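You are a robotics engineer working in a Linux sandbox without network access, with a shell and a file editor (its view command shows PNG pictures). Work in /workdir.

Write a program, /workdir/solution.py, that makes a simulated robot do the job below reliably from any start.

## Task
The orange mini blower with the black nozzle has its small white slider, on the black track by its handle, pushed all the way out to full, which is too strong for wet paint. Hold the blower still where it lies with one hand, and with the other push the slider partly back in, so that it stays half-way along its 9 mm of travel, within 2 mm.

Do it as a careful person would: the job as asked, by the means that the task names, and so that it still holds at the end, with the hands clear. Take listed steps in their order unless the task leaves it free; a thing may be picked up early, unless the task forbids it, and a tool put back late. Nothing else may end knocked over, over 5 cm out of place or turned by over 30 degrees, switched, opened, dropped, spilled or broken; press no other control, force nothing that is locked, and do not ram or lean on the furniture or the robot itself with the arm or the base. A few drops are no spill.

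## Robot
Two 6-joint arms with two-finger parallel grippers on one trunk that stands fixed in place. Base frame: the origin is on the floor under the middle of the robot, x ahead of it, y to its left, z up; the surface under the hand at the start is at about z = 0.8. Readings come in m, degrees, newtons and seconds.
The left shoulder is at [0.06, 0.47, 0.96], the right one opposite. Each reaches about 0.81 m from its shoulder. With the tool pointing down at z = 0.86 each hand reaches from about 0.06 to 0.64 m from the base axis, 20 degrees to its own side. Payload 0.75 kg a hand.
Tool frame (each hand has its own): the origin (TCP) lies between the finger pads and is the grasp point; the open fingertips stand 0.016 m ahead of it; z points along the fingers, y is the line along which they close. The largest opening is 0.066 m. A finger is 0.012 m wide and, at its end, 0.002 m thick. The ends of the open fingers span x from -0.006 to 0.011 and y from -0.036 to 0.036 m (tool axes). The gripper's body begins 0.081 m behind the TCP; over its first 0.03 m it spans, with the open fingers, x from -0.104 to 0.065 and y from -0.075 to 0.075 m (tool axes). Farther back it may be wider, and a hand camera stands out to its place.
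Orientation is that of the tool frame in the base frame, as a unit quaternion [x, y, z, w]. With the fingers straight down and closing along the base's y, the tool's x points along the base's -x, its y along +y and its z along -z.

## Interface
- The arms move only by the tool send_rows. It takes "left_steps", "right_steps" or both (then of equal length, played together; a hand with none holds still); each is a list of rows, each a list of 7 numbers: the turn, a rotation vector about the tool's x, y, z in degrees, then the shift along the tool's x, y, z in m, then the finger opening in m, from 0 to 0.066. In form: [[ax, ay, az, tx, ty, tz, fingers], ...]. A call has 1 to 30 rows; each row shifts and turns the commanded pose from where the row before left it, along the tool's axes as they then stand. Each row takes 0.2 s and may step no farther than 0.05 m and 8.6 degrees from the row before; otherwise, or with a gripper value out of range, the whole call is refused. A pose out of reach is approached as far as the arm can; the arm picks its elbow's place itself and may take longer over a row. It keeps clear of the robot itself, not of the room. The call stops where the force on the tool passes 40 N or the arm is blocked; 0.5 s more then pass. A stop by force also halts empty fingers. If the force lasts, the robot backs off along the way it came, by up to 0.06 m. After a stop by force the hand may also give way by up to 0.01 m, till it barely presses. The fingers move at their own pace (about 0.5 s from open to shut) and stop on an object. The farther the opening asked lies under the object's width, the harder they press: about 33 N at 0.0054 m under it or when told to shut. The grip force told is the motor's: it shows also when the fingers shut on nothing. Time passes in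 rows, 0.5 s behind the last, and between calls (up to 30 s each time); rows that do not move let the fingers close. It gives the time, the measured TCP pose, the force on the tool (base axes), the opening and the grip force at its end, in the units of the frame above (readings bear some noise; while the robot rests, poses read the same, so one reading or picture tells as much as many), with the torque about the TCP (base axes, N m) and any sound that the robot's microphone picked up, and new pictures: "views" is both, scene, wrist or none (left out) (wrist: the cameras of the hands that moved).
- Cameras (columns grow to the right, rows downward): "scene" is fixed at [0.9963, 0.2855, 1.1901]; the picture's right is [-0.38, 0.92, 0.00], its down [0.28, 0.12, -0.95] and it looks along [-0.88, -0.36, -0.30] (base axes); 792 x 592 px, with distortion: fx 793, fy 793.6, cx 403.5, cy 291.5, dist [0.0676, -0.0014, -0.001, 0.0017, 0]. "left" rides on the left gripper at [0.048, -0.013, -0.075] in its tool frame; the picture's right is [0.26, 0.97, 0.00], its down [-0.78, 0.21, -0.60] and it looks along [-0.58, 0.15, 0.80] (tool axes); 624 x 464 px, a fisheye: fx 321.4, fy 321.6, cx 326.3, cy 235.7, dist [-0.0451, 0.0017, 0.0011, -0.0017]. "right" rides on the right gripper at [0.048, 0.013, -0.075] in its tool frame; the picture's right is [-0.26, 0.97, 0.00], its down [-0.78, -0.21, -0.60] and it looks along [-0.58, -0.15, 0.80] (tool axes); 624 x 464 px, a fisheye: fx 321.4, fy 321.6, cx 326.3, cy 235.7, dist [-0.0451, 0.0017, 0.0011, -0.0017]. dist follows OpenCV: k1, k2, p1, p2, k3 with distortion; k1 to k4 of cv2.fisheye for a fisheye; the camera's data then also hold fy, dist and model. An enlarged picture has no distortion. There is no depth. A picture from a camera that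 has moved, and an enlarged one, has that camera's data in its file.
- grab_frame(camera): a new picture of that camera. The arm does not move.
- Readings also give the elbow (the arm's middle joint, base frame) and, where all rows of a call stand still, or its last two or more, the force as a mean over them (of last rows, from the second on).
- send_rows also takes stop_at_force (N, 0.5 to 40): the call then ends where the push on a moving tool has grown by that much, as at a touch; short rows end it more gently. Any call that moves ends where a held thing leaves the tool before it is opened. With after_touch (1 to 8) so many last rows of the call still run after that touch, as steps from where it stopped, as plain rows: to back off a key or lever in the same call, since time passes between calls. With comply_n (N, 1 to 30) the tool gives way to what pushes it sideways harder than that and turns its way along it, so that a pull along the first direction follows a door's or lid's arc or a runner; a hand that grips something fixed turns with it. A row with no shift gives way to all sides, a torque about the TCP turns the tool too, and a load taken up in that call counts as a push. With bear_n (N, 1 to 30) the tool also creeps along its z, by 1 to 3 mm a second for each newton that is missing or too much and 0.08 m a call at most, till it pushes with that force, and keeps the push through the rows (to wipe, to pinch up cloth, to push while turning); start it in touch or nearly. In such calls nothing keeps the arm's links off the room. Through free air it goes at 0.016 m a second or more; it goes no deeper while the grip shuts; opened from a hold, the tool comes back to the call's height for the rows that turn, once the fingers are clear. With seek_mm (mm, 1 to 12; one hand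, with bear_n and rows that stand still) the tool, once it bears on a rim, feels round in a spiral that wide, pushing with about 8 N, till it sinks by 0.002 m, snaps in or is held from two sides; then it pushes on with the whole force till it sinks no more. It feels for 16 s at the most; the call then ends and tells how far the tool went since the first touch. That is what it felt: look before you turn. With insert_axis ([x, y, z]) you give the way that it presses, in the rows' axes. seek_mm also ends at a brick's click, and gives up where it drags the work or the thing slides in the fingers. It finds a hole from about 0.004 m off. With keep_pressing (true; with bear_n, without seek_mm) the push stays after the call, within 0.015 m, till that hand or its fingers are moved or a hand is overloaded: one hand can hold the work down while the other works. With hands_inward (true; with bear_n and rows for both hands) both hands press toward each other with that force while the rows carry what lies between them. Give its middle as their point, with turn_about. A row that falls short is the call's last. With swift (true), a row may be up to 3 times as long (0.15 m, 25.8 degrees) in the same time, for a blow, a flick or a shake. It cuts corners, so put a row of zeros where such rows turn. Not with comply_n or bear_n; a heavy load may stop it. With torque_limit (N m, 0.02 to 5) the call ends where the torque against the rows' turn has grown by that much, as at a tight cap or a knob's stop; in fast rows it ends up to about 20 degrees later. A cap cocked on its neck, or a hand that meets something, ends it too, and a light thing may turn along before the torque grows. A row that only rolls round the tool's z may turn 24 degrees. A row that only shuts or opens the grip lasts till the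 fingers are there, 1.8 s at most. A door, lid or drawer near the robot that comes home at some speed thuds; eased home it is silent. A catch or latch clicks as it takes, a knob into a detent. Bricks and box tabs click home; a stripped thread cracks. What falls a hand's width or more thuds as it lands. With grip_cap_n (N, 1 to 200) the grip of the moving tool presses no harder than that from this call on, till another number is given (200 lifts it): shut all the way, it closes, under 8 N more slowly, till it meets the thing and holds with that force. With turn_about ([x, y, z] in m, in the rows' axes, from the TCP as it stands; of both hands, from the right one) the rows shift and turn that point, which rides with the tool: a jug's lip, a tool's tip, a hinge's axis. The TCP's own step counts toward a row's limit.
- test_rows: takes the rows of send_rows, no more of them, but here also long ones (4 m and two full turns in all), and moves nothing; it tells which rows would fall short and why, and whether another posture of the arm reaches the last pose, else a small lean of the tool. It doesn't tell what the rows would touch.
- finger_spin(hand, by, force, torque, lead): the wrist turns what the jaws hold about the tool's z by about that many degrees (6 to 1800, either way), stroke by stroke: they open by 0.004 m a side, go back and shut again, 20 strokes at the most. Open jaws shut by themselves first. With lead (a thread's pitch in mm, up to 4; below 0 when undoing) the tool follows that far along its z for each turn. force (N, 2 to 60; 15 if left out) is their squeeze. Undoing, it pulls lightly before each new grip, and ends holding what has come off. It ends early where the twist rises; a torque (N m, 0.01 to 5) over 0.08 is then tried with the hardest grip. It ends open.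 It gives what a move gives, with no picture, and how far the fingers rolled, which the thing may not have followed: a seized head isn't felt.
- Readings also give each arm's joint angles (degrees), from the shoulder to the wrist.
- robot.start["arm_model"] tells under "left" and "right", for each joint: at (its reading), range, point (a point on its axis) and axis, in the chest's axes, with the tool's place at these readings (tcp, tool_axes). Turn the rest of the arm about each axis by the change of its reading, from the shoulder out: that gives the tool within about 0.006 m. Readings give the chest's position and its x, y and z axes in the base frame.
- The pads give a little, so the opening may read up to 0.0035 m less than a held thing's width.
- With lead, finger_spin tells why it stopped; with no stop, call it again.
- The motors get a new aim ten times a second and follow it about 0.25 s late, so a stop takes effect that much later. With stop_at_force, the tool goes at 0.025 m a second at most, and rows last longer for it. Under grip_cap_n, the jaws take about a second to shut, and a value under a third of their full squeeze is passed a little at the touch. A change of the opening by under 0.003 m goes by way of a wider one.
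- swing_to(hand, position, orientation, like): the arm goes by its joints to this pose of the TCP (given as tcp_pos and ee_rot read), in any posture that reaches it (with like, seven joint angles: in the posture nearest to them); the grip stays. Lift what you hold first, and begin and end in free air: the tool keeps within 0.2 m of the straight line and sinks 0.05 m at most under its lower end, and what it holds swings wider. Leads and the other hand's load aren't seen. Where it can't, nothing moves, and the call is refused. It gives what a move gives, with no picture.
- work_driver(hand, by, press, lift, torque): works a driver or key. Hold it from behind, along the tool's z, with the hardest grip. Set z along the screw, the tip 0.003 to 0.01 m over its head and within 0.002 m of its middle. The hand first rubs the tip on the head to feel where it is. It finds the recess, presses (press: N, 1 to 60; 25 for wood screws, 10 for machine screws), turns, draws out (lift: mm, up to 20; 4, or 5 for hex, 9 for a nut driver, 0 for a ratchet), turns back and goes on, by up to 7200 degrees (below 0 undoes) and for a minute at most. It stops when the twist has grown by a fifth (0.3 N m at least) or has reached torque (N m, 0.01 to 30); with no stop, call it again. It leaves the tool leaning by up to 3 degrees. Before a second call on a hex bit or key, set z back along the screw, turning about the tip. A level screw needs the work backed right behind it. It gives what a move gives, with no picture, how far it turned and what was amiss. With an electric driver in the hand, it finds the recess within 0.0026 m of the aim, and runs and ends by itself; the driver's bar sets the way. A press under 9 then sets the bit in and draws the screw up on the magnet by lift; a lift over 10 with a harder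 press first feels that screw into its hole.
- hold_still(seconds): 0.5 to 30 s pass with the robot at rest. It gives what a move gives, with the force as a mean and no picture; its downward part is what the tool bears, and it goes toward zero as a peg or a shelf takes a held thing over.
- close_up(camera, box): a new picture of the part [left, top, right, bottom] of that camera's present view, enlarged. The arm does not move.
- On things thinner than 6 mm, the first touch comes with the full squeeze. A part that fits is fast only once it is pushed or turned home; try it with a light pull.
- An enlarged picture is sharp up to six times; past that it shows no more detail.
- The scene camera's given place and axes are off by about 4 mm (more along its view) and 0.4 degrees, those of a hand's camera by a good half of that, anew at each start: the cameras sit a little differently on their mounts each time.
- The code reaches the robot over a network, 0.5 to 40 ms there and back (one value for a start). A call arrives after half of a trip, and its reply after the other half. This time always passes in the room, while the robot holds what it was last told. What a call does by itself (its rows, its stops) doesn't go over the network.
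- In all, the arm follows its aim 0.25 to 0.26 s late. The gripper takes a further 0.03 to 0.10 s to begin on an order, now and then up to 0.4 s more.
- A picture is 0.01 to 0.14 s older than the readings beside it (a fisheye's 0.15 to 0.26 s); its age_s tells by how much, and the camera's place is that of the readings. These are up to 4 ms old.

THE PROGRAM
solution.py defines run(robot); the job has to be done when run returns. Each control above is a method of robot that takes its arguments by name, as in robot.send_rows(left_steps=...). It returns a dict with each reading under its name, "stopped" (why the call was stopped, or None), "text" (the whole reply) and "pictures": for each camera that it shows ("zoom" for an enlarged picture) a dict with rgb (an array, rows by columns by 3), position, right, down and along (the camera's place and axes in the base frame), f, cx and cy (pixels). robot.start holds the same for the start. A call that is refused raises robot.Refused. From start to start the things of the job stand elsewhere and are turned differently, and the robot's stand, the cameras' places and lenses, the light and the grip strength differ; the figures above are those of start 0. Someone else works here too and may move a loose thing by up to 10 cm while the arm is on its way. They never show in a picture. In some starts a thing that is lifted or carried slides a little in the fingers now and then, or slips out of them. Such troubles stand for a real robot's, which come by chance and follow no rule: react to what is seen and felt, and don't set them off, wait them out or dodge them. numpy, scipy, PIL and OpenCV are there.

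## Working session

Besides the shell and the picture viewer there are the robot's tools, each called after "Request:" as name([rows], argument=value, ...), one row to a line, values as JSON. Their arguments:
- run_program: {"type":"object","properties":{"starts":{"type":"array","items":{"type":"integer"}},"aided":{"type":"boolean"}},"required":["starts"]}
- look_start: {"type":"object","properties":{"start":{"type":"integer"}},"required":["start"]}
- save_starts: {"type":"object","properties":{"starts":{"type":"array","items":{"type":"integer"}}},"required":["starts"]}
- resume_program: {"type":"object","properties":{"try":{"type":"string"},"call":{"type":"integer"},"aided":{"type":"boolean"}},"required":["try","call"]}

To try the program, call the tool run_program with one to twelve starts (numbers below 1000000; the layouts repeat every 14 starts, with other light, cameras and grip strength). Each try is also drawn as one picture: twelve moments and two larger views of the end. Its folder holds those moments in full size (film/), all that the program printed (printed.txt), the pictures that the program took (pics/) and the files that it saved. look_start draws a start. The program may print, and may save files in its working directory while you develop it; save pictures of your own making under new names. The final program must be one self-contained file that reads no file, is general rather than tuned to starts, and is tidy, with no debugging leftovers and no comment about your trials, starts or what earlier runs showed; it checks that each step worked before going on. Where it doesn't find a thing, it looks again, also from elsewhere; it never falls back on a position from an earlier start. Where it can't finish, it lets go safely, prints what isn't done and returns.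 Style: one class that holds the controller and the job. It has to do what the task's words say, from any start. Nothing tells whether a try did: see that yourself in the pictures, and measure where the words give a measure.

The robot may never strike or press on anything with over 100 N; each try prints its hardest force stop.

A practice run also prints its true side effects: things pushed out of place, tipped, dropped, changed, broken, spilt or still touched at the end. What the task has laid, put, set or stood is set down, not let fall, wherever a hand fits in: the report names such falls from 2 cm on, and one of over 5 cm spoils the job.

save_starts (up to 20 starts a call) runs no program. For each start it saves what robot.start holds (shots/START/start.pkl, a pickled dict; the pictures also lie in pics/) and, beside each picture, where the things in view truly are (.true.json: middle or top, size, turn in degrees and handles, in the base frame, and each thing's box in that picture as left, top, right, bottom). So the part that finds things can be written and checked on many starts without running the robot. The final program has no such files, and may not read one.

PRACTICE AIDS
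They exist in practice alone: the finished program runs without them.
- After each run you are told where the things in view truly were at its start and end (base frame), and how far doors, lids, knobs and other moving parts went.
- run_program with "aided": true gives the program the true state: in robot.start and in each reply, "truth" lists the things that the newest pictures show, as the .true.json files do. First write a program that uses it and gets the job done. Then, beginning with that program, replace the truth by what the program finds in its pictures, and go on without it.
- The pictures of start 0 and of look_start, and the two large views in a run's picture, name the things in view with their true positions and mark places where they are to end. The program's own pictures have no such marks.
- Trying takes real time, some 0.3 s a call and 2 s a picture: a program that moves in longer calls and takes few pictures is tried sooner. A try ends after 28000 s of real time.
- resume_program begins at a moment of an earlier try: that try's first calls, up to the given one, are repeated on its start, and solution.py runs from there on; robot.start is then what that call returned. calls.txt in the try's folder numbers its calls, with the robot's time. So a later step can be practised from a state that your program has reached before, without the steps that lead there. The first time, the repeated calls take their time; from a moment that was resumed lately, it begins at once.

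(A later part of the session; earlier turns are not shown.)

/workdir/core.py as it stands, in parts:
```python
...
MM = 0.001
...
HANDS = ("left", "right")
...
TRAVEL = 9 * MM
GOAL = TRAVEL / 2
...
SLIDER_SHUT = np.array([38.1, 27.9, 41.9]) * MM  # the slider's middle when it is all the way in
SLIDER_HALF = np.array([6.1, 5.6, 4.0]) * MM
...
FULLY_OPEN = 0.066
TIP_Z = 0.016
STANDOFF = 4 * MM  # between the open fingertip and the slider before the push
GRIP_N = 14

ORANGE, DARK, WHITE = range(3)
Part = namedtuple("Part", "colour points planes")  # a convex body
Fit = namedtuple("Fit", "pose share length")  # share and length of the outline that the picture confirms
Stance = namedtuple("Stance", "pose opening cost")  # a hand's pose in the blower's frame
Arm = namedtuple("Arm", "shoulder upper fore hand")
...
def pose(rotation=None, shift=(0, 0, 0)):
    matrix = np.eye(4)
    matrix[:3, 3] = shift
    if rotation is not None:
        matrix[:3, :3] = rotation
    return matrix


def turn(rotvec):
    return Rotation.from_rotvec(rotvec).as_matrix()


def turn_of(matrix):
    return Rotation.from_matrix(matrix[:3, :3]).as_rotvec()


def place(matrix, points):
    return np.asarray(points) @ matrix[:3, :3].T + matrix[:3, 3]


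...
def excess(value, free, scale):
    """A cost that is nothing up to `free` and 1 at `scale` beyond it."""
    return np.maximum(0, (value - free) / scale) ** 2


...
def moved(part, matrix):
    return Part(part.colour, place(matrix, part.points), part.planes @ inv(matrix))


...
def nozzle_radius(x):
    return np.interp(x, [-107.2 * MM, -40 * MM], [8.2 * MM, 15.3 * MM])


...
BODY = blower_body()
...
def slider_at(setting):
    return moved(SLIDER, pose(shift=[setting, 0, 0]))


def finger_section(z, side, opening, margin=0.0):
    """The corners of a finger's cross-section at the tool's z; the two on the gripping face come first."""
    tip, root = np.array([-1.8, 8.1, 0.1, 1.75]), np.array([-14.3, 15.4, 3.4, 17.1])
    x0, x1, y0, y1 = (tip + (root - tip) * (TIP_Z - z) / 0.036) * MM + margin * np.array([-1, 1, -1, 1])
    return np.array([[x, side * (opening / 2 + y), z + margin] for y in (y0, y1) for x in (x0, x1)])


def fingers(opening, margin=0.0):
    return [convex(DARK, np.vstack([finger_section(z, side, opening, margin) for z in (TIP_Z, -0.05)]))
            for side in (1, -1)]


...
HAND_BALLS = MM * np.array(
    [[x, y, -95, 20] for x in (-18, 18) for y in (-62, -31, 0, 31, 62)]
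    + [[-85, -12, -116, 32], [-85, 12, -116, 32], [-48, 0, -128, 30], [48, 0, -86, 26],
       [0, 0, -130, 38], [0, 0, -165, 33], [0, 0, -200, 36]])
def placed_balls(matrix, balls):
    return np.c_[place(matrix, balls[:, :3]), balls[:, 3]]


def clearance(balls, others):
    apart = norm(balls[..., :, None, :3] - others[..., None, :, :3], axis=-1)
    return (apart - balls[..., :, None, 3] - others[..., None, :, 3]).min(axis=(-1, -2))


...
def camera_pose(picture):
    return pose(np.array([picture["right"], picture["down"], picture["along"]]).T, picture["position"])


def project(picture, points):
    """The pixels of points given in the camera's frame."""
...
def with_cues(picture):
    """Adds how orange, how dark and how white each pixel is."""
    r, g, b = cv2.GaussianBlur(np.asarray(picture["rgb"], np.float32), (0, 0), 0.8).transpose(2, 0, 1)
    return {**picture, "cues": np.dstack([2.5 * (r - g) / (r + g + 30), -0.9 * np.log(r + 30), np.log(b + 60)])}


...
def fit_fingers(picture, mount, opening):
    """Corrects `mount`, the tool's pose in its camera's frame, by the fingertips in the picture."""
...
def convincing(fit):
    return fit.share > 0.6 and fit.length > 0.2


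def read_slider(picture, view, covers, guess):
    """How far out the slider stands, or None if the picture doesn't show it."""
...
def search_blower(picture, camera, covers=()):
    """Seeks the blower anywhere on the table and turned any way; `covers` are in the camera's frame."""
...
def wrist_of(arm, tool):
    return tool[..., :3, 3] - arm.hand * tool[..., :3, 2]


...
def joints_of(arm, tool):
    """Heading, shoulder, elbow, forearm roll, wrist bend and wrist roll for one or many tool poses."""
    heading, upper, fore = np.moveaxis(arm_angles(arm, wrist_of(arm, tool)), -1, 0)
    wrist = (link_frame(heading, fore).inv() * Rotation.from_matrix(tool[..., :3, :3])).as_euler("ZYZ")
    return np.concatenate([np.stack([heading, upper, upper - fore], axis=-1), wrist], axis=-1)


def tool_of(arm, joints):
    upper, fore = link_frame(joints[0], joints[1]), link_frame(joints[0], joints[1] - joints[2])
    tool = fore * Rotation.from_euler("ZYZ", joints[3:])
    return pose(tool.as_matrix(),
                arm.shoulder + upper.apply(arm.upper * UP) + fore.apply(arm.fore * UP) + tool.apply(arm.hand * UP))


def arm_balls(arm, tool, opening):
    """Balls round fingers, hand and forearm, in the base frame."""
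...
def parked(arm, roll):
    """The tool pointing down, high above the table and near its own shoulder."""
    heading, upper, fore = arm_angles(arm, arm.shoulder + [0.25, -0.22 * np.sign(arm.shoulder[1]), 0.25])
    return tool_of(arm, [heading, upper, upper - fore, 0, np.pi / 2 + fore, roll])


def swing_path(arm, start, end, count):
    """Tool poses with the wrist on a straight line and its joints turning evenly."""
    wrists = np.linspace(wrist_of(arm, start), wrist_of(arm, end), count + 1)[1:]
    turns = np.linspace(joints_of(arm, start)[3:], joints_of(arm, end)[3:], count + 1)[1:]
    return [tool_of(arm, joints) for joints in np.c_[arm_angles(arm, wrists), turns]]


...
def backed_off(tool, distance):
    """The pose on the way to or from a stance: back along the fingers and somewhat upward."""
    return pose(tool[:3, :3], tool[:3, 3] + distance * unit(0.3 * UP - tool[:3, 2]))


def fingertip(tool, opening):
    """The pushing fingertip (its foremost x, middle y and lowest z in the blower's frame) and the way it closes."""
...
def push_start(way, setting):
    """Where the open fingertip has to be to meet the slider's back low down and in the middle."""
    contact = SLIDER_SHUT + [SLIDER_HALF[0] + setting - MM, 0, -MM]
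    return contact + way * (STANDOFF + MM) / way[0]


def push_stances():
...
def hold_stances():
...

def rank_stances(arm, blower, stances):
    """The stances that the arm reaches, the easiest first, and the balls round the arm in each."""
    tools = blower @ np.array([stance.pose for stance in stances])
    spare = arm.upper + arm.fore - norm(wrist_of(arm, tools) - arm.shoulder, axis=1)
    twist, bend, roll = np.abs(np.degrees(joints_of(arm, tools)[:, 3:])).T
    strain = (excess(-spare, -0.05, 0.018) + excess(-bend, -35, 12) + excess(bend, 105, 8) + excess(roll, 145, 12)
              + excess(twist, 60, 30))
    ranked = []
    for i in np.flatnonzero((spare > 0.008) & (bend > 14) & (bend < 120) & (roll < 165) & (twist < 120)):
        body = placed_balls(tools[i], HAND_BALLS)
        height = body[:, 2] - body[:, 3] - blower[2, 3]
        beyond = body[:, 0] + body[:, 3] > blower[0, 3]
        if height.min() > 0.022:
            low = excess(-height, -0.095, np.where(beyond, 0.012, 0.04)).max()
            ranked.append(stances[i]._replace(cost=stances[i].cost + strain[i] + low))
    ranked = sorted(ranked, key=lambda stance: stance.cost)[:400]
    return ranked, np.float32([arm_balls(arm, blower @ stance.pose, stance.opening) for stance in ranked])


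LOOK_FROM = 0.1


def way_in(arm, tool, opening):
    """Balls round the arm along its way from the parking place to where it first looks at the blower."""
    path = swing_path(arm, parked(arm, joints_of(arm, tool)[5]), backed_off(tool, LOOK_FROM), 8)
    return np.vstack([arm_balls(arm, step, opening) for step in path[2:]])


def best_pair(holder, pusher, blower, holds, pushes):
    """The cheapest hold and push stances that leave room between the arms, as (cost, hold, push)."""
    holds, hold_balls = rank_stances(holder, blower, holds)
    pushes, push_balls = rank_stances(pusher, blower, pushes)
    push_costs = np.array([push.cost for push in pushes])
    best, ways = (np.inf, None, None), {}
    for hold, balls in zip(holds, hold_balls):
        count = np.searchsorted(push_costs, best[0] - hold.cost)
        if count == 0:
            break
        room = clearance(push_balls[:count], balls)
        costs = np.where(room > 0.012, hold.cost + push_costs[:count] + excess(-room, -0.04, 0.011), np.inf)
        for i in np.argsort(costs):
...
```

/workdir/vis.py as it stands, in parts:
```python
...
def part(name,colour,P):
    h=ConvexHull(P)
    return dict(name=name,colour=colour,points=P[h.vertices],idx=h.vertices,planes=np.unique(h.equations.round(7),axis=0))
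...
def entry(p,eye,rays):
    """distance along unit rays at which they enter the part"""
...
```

```bash
cd /workdir; python3 - <<'E'
s=open('core.py').read()
s=s[:s.index('def rank_stances')]
s=s.replace("GRIP_N = 14\n","""GRIP_N = 14
LOOK_FROM = 0.1  # how far from its stance a hand first looks at the blower
SLACK = np.radians([[-0.1, -0.6, -0.8, 0, -0.25, 0],  # how far friction lets each joint trail its command
                    [0.1, 1.6, 0.5, 0, 0.25, 0]])
""")
s+='''def rank_stances(arm, blower, stances):
    """The stances that the arm reaches, the easiest first, and the balls round the arm in each (blower's frame)."""
    tools = blower @ np.array([stance.pose for stance in stances])
    spare = arm.upper + arm.fore - norm(wrist_of(arm, tools) - arm.shoulder, axis=1)
    twist, bend, roll = np.abs(np.degrees(joints_of(arm, tools)[:, 3:])).T
    strain = (excess(-spare, -0.05, 0.018) + excess(-bend, -35, 12) + excess(bend, 105, 8) + excess(roll, 145, 12)
              + excess(twist, 60, 30))
    ranked = []
    for i in np.flatnonzero((spare > 0.008) & (bend > 14) & (bend < 120) & (roll < 165) & (twist < 120)):
        body = placed_balls(stances[i].pose, HAND_BALLS)
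        height = body[:, 2] - body[:, 3]
        beyond = body[:, :3] @ blower[0, :3] + body[:, 3] > 0
        if height.min() > 0.022:
            low = excess(-height, -0.095, np.where(beyond, 0.012, 0.04)).max()
            ranked.append((stances[i].cost + strain[i] + low, stances[i]))
    ranked = sorted(ranked, key=lambda entry: entry[0])[:400]
    balls = [placed_balls(inv(blower), arm_balls(arm, blower @ stance.pose, stance.opening)) for _, stance in ranked]
    return np.array([cost for cost, _ in ranked]), [stance for _, stance in ranked], np.float32(balls)


def way_in(arm, blower, stance):
    """Balls round the arm (blower's frame) on its way from the parking place to its first look."""
    look = blower @ backed_off(stance.pose, LOOK_FROM)
    path = swing_path(arm, parked(arm, joints_of(arm, look)[5]), look, 8)
    return placed_balls(inv(blower), np.vstack([arm_balls(arm, tool, stance.opening) for tool in path[2:]]))


def best_pair(holder, pusher):
    """The cheapest stances that leave room between the arms, as (cost, hold, push).

    `holder` and `pusher` each give an arm, the blower's pose as that arm has it, and the stances to choose from.
    """
    push_costs, pushes, push_balls = rank_stances(*pusher)
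    best, ways = (np.inf, None, None), {}
    for hold_cost, hold, balls in zip(*rank_stances(*holder)):
        count = np.searchsorted(push_costs, best[0] - hold_cost)
        if count == 0:
            break
        room = clearance(push_balls[:count], balls)
        costs = np.where(room > 0.012, hold_cost + push_costs[:count] + excess(-room, -0.04, 0.011), np.inf)
        for i in np.argsort(costs):
            if costs[i] >= best[0]:
                break
            if i not in ways:
                ways[i] = way_in(*pusher[:2], pushes[i])
            passing = clearance(ways[i], balls)
            cost = costs[i] + excess(-passing, -0.06, 0.015)
            if passing > 0.03 and cost < best[0]:
                best = (cost, hold, pushes[i])
    return best


def like(stance, stances):
    return [other for other in stances if norm(turn_of(inv(stance.pose) @ other.pose)) < np.radians(22)]


# ---------------------------------------------------------------- the job

class SliderJob:
    """Moves the arms, watches the blower and does the job. A step that goes wrong raises RuntimeError."""

    def __init__(self, robot):
        self.robot = robot
        self.readings = robot.start
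        self.arms = {hand: self.measure_arm(hand) for hand in HANDS}
        self.aim = {hand: self.tool(hand) for hand in HANDS}  # where each hand is meant to be
        self.command = dict(self.aim)  # the aim with the allowance for friction
        self.allowance = {hand: np.zeros(6) for hand in HANDS}
        self.opening = dict.fromkeys(HANDS, FULLY_OPEN)
        self.lenses = robot.start["pictures"]
        self.mounts = {hand: Fit(inv(camera_pose(self.lenses[hand])) @ self.tool(hand), 0.0, 0.0) for hand in HANDS}
        self.blower = None  # in the base frame
        self.bias = {hand: np.eye(4) for hand in HANDS}  # from the base frame to the one that an arm's readings imply
        self.setting = TRAVEL
        self.holds, self.pushes = hold_stances(), push_stances()
        self.holder, self.pusher = HANDS
        self.stance = {}
        self.at_blower = {}  # for each hand that is near it, its last known pose in the blower's frame

    # ------------------------------------------------------------ moving

    def measure_arm(self, hand):
        model = self.robot.start["arm_model"][hand]
        chest = pose(np.transpose(self.readings["chest axes"]), self.readings["chest position"])
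        points = place(chest, [*(model["point"][joint] for joint in (1, 3, 5)), model["tcp"]])
        return Arm(points[0], *norm(np.diff(points, axis=0), axis=1))

    def tool(self, hand):
        return pose(Rotation.from_quat(self.readings[f"{hand}_ee_rot"]).as_matrix(), self.readings[f"{hand}_tcp_pos"])

    def rows_to(self, hand, aim):
        """Rows to the next aim. A joint that turns back is hurried through its slack."""
        arm = self.arms[hand]
        joints = joints_of(arm, aim)
        self.allowance[hand] = np.clip(self.allowance[hand] + 3 * (joints - joints_of(arm, self.aim[hand])), *SLACK)
        step = inv(self.command[hand]) @ tool_of(arm, joints + self.allowance[hand])
        self.aim[hand], self.command[hand] = tool_of(arm, joints), self.command[hand] @ step
        count = int(max(norm(step[:3, 3]) / 0.045, np.degrees(norm(turn_of(step))) / 8)) + 1
        swing, shift = turn_of(step) / count, step[:3, 3] / count
        return [np.r_[np.degrees(swing), turn(-i * swing) @ shift, self.opening[hand]].tolist() for i in range(count)]

    def follow(self, hand, path, rest=2):
        rows = [row for aim in path for row in self.rows_to(hand, aim)]
        rows += [[0.0] * 6 + [float(self.opening[hand])]] * rest
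        for first in range(0, len(rows), 30):
            self.readings = self.robot.send_rows(**{f"{hand}_steps": rows[first:first + 30]})
            if self.readings["stopped"]:
                self.aim[hand] = self.command[hand] = self.tool(hand)
                self.allowance[hand] = np.zeros(6)
                raise RuntimeError(f"the {hand} hand was stopped ({self.readings['stopped']})")

    def swing(self, hand, target):
        arm, start = self.arms[hand], self.aim[hand]
        turning = np.abs(joints_of(arm, target) - joints_of(arm, start)).max()
        count = int(max(norm(target[:3, 3] - start[:3, 3]) / 0.025, np.degrees(turning) / 7)) + 1
        self.follow(hand, swing_path(arm, start, target, count))

    def glide(self, hand, step, pace=8 * MM):
        """Moves straight by `step`, given in the tool's frame."""
        count = int(max(norm(step[:3, 3]) / pace, np.degrees(norm(turn_of(step))) / 3)) + 1
        parts = np.linspace(0, 1, count + 1)[1:]
        self.follow(hand, [self.aim[hand] @ pose(turn(part * turn_of(step)), part * step[:3, 3]) for part in parts])

    def set_fingers(self, hand, opening, rest=2):
        self.opening[hand] = float(np.clip(opening, 0, FULLY_OPEN))
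        self.follow(hand, [], rest)

    def park(self, hand, roll=None):
        arm = self.arms[hand]
        self.swing(hand, parked(arm, joints_of(arm, self.aim[hand])[5] if roll is None else roll))

    def back_away(self, hand):
        """Lets go and draws the hand back the way it came."""
        self.set_fingers(hand, self.stance[hand].opening, rest=4)
        now = self.at_blower[hand]
        gone = norm(now[:3, 3] - self.stance[hand].pose[:3, 3])
        self.at_blower[hand] = backed_off(now, max(LOOK_FROM - gone, 0))
        self.glide(hand, inv(now) @ self.at_blower[hand])

    def clear_hands(self):
        for hand in (self.pusher, self.holder):
            if hand in self.at_blower:
                self.back_away(hand)
                self.park(hand)
                del self.at_blower[hand]

    # ------------------------------------------------------------ looking

    def frame(self, camera):
        return with_cues(self.robot.grab_frame(camera=camera)["pictures"][camera])

    def close_up(self, camera, points):
        """An enlarged picture round points given in the camera's frame."""
        size = np.array(self.lenses[camera]["rgb"].shape[1::-1])
        pixels = project(self.lenses[camera], points)
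        first = np.clip(pixels.min(0) - 15, 0, size - 80)
        last = np.clip(pixels.max(0) + 15, first + 80, size)
        box = [int(edge) for edge in (*first, *last)]
        return with_cues(self.robot.close_up(camera=camera, box=box)["pictures"]["zoom"])

    def find_in_scene(self):
        picture = self.frame("scene")
        rough = search_blower(picture, camera_pose(picture))
        if rough.pose is None:
            return None
        picture = self.close_up("scene", place(rough.pose, np.vstack([part.points for part in BODY])))
        fit = fit_blower(picture, rough.pose, [slider_at(self.setting)], (4, 3, 2, 1.5, 1), 0.06)
        return camera_pose(picture) @ fit.pose if convincing(fit) else None

    def find_by_hand(self, hand):
        """The blower's pose as that arm has it, from a search of its camera's whole picture."""
        picture, opening = self.frame(hand), self.readings[f"{hand}_opening"]
        covers = [moved(finger, self.mounts[hand].pose) for finger in fingers(opening, 2 * MM)]
        camera = self.tool(hand) @ inv(self.mounts[hand].pose)
        fit = search_blower(picture, inv(self.bias[hand]) @ camera, covers)
        return camera @ fit.pose if convincing(fit) else None

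    def find_blower(self):
        self.blower = self.find_in_scene()
        if self.blower is None:
            raise RuntimeError("the blower was not found")

    def calibrate(self, hand):
        """Finds how the hand's camera sits to its open fingertips."""
        mount, opening = self.mounts[hand].pose, self.readings[f"{hand}_opening"]
        ends = np.vstack([finger_section(z, side, opening, 3 * MM) for z in (TIP_Z, -0.005) for side in (1, -1)])
        fit = fit_fingers(self.close_up(hand, place(mount, ends)), mount, opening)
        if fit.share > max(self.mounts[hand].share, 0.6):
            self.mounts[hand] = fit

    def look(self, hand, reaches_mm=(6, 4, 3, 2, 1.5, 1)):
        """The hand's pose in the blower's frame and the slider's setting (None where it doesn't show)."""
        mount = self.mounts[hand].pose
        self.at_blower[hand] = expected = inv(self.bias[hand] @ self.blower) @ self.tool(hand)
        wanted = [BODY[0], BODY[2]] if hand == self.holder else [BODY[1], *BODY[3:]]
        picture = self.close_up(hand, place(mount @ inv(expected), np.vstack([part.points for part in wanted])))
        fit = fit_blower(picture, mount @ inv(expected), [slider_at(self.setting), *self.covers()], reaches_mm, 0.05)
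        if not convincing(fit):
            raise RuntimeError(f"the blower isn't where the {hand} hand last saw it")
        self.at_blower[hand] = inv(fit.pose) @ mount
        self.bias[hand] = self.tool(hand) @ inv(self.blower @ self.at_blower[hand])
        setting = read_slider(picture, fit.pose, self.covers(), self.setting) if hand == self.pusher else None
        if setting is not None:
            self.setting = setting
        return self.at_blower[hand], setting

    def covers(self):
        return [moved(finger, tool) for hand, tool in self.at_blower.items()
                for finger in fingers(self.readings[f"{hand}_opening"], MM)]

    # ------------------------------------------------------------ the steps

    def options(self, hand, stances):
        return self.arms[hand], self.bias[hand] @ self.blower, stances

    def plan(self, roles, holds, pushes):
        """Chooses which hand holds and which pushes, and how each stands."""
        plans = [(*best_pair(self.options(holder, holds), self.options(pusher, pushes)), holder, pusher)
                 for holder, pusher in roles]
        _, hold, push, holder, pusher = min(plans, key=lambda plan: plan[0])
        if hold is None:
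            raise RuntimeError("the two hands can't both reach the blower")
        self.holder, self.pusher, self.stance = holder, pusher, {holder: hold, pusher: push}

    def arrive(self, hand):
        """Brings a hand to where it sees the blower, and learns how far that arm's readings are off."""
        self.opening[hand] = FULLY_OPEN
        look = backed_off(self.stance[hand].pose, LOOK_FROM)
        target = self.bias[hand] @ self.blower @ look
        self.park(hand, joints_of(self.arms[hand], target)[5])
        self.calibrate(hand)
        self.at_blower[hand] = look
        self.swing(hand, target)
        if self.mounts[hand].share < 0.9:
            self.calibrate(hand)
        seen = self.find_by_hand(hand)
        if seen is None:
            raise RuntimeError(f"the {hand} hand doesn't see the blower")
        change = inv(self.blower) @ seen
        if norm(change[:3, 3]) > 0.035 or norm(turn_of(change)) > np.radians(14):
            raise RuntimeError("the blower has been moved")
        self.bias[hand] = seen @ inv(self.blower)
        self.look(hand)

    def close_in(self, hand, miss_of, limits):
        """Comes down to the stance in stages, then corrects till `miss_of(pose)` lies within the limits."""
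        now = self.at_blower[hand]
        for distance in (0.05, 0.022, 0.008):
            self.glide(hand, inv(now) @ backed_off(self.stance[hand].pose, distance))
            now, _ = self.look(hand)
        for _ in range(14):
            miss, correction = miss_of(now)
            if (np.abs(miss) < limits).all():
                return
            self.glide(hand, pose(shift=0.8 * correction @ now[:3, :3]), pace=3 * MM)
            now, _ = self.look(hand)
        raise RuntimeError(f"the {hand} hand didn't settle at its place")

    def nozzle_miss(self, now):
        correction = self.stance[self.holder].pose[:3, 3] - now[:3, 3]
        return correction @ now[:3, :3], correction

    def slider_miss(self, now):
        """How far the open fingertip is off, along its way and (as it would meet the slider) sideways and in height."""
        tip, way = fingertip(now, FULLY_OPEN)
        correction = push_start(way, self.setting) - tip
        return np.r_[correction[0], (correction - way * correction[0] / way[0])[1:]], correction

    def take_hold(self):
        hand = self.holder
        self.arrive(hand)
        self.plan([(hand, self.pusher)], like(self.stance[hand], self.holds), self.pushes)
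        self.opening[hand] = self.stance[hand].opening
        self.close_in(hand, self.nozzle_miss, np.array([3, 1.3, 2]) * MM)
        self.opening[hand] = 0.0
        self.readings = self.robot.send_rows(**{f"{hand}_steps": [[0.0] * 7] * 8}, grip_cap_n=GRIP_N)
        self.look(hand)
        self.check_hold()

    def check_hold(self):
        width = 2 * nozzle_radius(self.at_blower[self.holder][0, 3])
        if abs(self.readings[f"{self.holder}_opening"] - width) > 7 * MM:
            raise RuntimeError("the nozzle isn't between the fingers")

    def push_slider(self):
        hand = self.pusher
        held = [self.stance[self.holder]._replace(pose=self.at_blower[self.holder])]
        self.arrive(hand)
        self.plan([(self.holder, hand)], held, like(self.stance[hand], self.pushes))
        self.close_in(hand, self.slider_miss, np.array([2.5, 2, 1.3]) * MM)
        now = self.at_blower[hand]
        for _ in range(12):
            if self.setting < GOAL + 0.5 * MM:
                return
            self.check_hold()
            tip, way = fingertip(now, self.readings[f"{hand}_opening"])
            gap = max(0, tip[0] - SLIDER_SHUT[0] - SLIDER_HALF[0] - self.setting)
            advance = gap + min(self.setting - GOAL, 1.6 * MM)
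            self.set_fingers(hand, self.opening[hand] + 2 * advance / way[0])
            now, setting = self.look(hand)
            if setting is None:
                raise RuntimeError("the slider is hidden")
        raise RuntimeError("the slider didn't follow the finger")

    def run(self):
        for hand in HANDS:
            self.park(hand)
        try:
            self.find_blower()
            self.plan([HANDS, HANDS[::-1]], self.holds, self.pushes)
            self.take_hold()
            self.push_slider()
        except RuntimeError as trouble:
            print(trouble)
        self.clear_hands()
        print(f"The slider stands at {self.setting / MM:.1f} mm.")


def run(robot):
    SliderJob(robot).run()
'''
open('core.py','w').write(s)
E
cat > dev.py <<'E'


# ---- development logging
import pickle,time
_L=[];_F=[]
def _log(*a): _L.append(' '.join(str(x) for x in a))
_fb=fit_blower
def fit_blower(picture,view,covers,reaches,td):
    f=_fb(picture,view,covers,reaches,td)
    if 'dist' not in picture: _F.append(({k:v for k,v in picture.items() if k!='cues'},view,covers,f))
    return f
_r=lambda v:np.round(np.array(v)*1000,1)
class Dev(SliderJob):
    def look(s,hand,*a,**k):
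        exp=inv(s.bias[hand]@s.blower)@s.tool(hand)
        try: out=super().look(hand,*a,**k)
        except RuntimeError: _log('LOOKFAIL',len(_F)-1,_F[-1][3][1:]);raise
        now=s.at_blower[hand];m=(s.nozzle_miss if hand==s.holder else s.slider_miss)(now)[0];f=_F[-1][3]
        _log(f"{s.readings['time_s']:5.1f} #{len(_F)-1} {hand[0]} miss",_r(m),f'ang {np.degrees(norm(turn_of(inv(now)@s.stance[hand].pose))):.1f} jump {norm(exp[:3,3]-now[:3,3])*1000:.1f} q {f.share:.2f} {f.length:.2f} s {s.setting*1000:.2f} g',_r([s.opening[hand],s.readings[hand+'_opening']]),s.readings[hand+'_finger_force'])
        return out
    def plan(s,*a):
        super().plan(*a);h=s.stance[s.holder];w=fingertip(s.stance[s.pusher].pose,.066)[1]
        _log(f'plan hold {s.holder} x{h.pose[0,3]*1000:.0f} roll{np.degrees(np.arcsin(abs(h.pose[2,1]))):.0f} g{h.opening*1000:.0f} skew{np.degrees(np.arctan2(w[1],-w[0])):.0f} rise{np.degrees(np.arcsin(w[2])):.0f} tilts',[round(np.degrees(np.arccos(-s.stance[k].pose[2,2]))) for k in(s.holder,s.pusher)])
    def calibrate(s,hand):
        m=s.mounts[hand].pose;super().calibrate(hand);_log('cal',hand,round(s.mounts[hand].share,2),_r((inv(m)@s.mounts[hand].pose)[:3,3]))
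def run(robot):
    try: Dev(robot).run()
    finally:
        open('log.txt','w').write('\n'.join(_L)+'\n')
        pickle.dump([(p,v,[tuple(c) for c in cs],tuple(f)) for p,v,cs,f in _F],open('fits.pkl','wb'))
E
cat core.py dev.py > solution.py; python3 -c "import solution"; df -h /workdir | tail -1
```

```text
/dev/vda        252G  1.7G   80G   3% /
```

Request:
run_program(starts=[1])

```text
start 1: the program ran to its end; ended at 23 s after 14 calls; force stops 0; side effects: none; picture: runs/004_start1/film.png
truly, at the start (base frame, m): mini blower middle [0.434, -0.034, 0.824], turned 109.0 degrees; blower switch middle [0.389, 0.012, 0.843], slid to 0.009 (shut 0.0, open 0.009); blower cord middle [0.496, 0.197, 0.806]; wet coaster middle [0.595, 0.205, 0.863], turned 110.0 degrees; yoghurt pot middle [0.595, 0.205, 0.83], turned 30.0 degrees; wet coaster middle [0.585, 0.335, 0.863], turned 70.0 degrees; yoghurt pot middle [0.585, 0.335, 0.83], turned 30.0 degrees; mouth tube middle [0.621, 0.021, 0.811], turned -86.0 degrees; yoghurt pot middle [0.557, -0.328, 0.83], turned 170.0 degrees
truly, at the end (base frame, m): mini blower middle [0.434, -0.034, 0.824], turned 109.0 degrees; blower switch middle [0.389, 0.012, 0.843], slid to 0.009 (shut 0.0, open 0.009)
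truly, parts that move: blower switch slides from 0 (shut) to 9 (open) mm: 9 at the start, 9 to 9 on the way, 9 at the end
the right hand doesn't see the blower
The slider stands at 9.0 mm.
```

```bash
cd /workdir && ls && ls runs/004_start1 runs/004_start1/pics && cat runs/004_start1/log.txt && cat runs/004_start1/calls.txt && wc -l core.py dev.py
```

```text
cal.py
calf.py
calf2.py
core.py
dev.py
fine.py
kin.py
lay.py
mont.py
par.json
pics
runs
shots
solution.py
start0
t1.py
t2.py
tfind.py
tplan.py
v
vis.py
runs/004_start1:
calls.txt
film
film.png
fits.pkl
log.txt
pics
printed.txt
solution.py

runs/004_start1/pics:
000_left.json
000_left.png
000_right.json
000_right.png
000_scene.json
000_scene.png
005_scene.json
005_scene.png
006_zoom.json
006_zoom.png
009_zoom.json
009_zoom.png
013_zoom.json
013_zoom.png
014_right.json
014_right.png
plan hold right x-72 roll8 g52 skew30 rise8 tilts [11, 25]
cal right 0.0 [0. 0. 0.]
cal right 0.8 [ 2.7 -2.3 -4.4]
1 5.2 s send_rows
2 10.2 s send_rows
3 10.3 s grab_frame
4 10.6 s close_up
5 11.8 s send_rows
6 12.9 s send_rows
7 12.9 s close_up
8 18.7 s send_rows
9 19.4 s send_rows
10 19.4 s close_up
11 19.6 s grab_frame
12 21.2 s send_rows
13 22.4 s send_rows
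14 23.2 s send_rows
  820 core.py
   30 dev.py
  850 total
```

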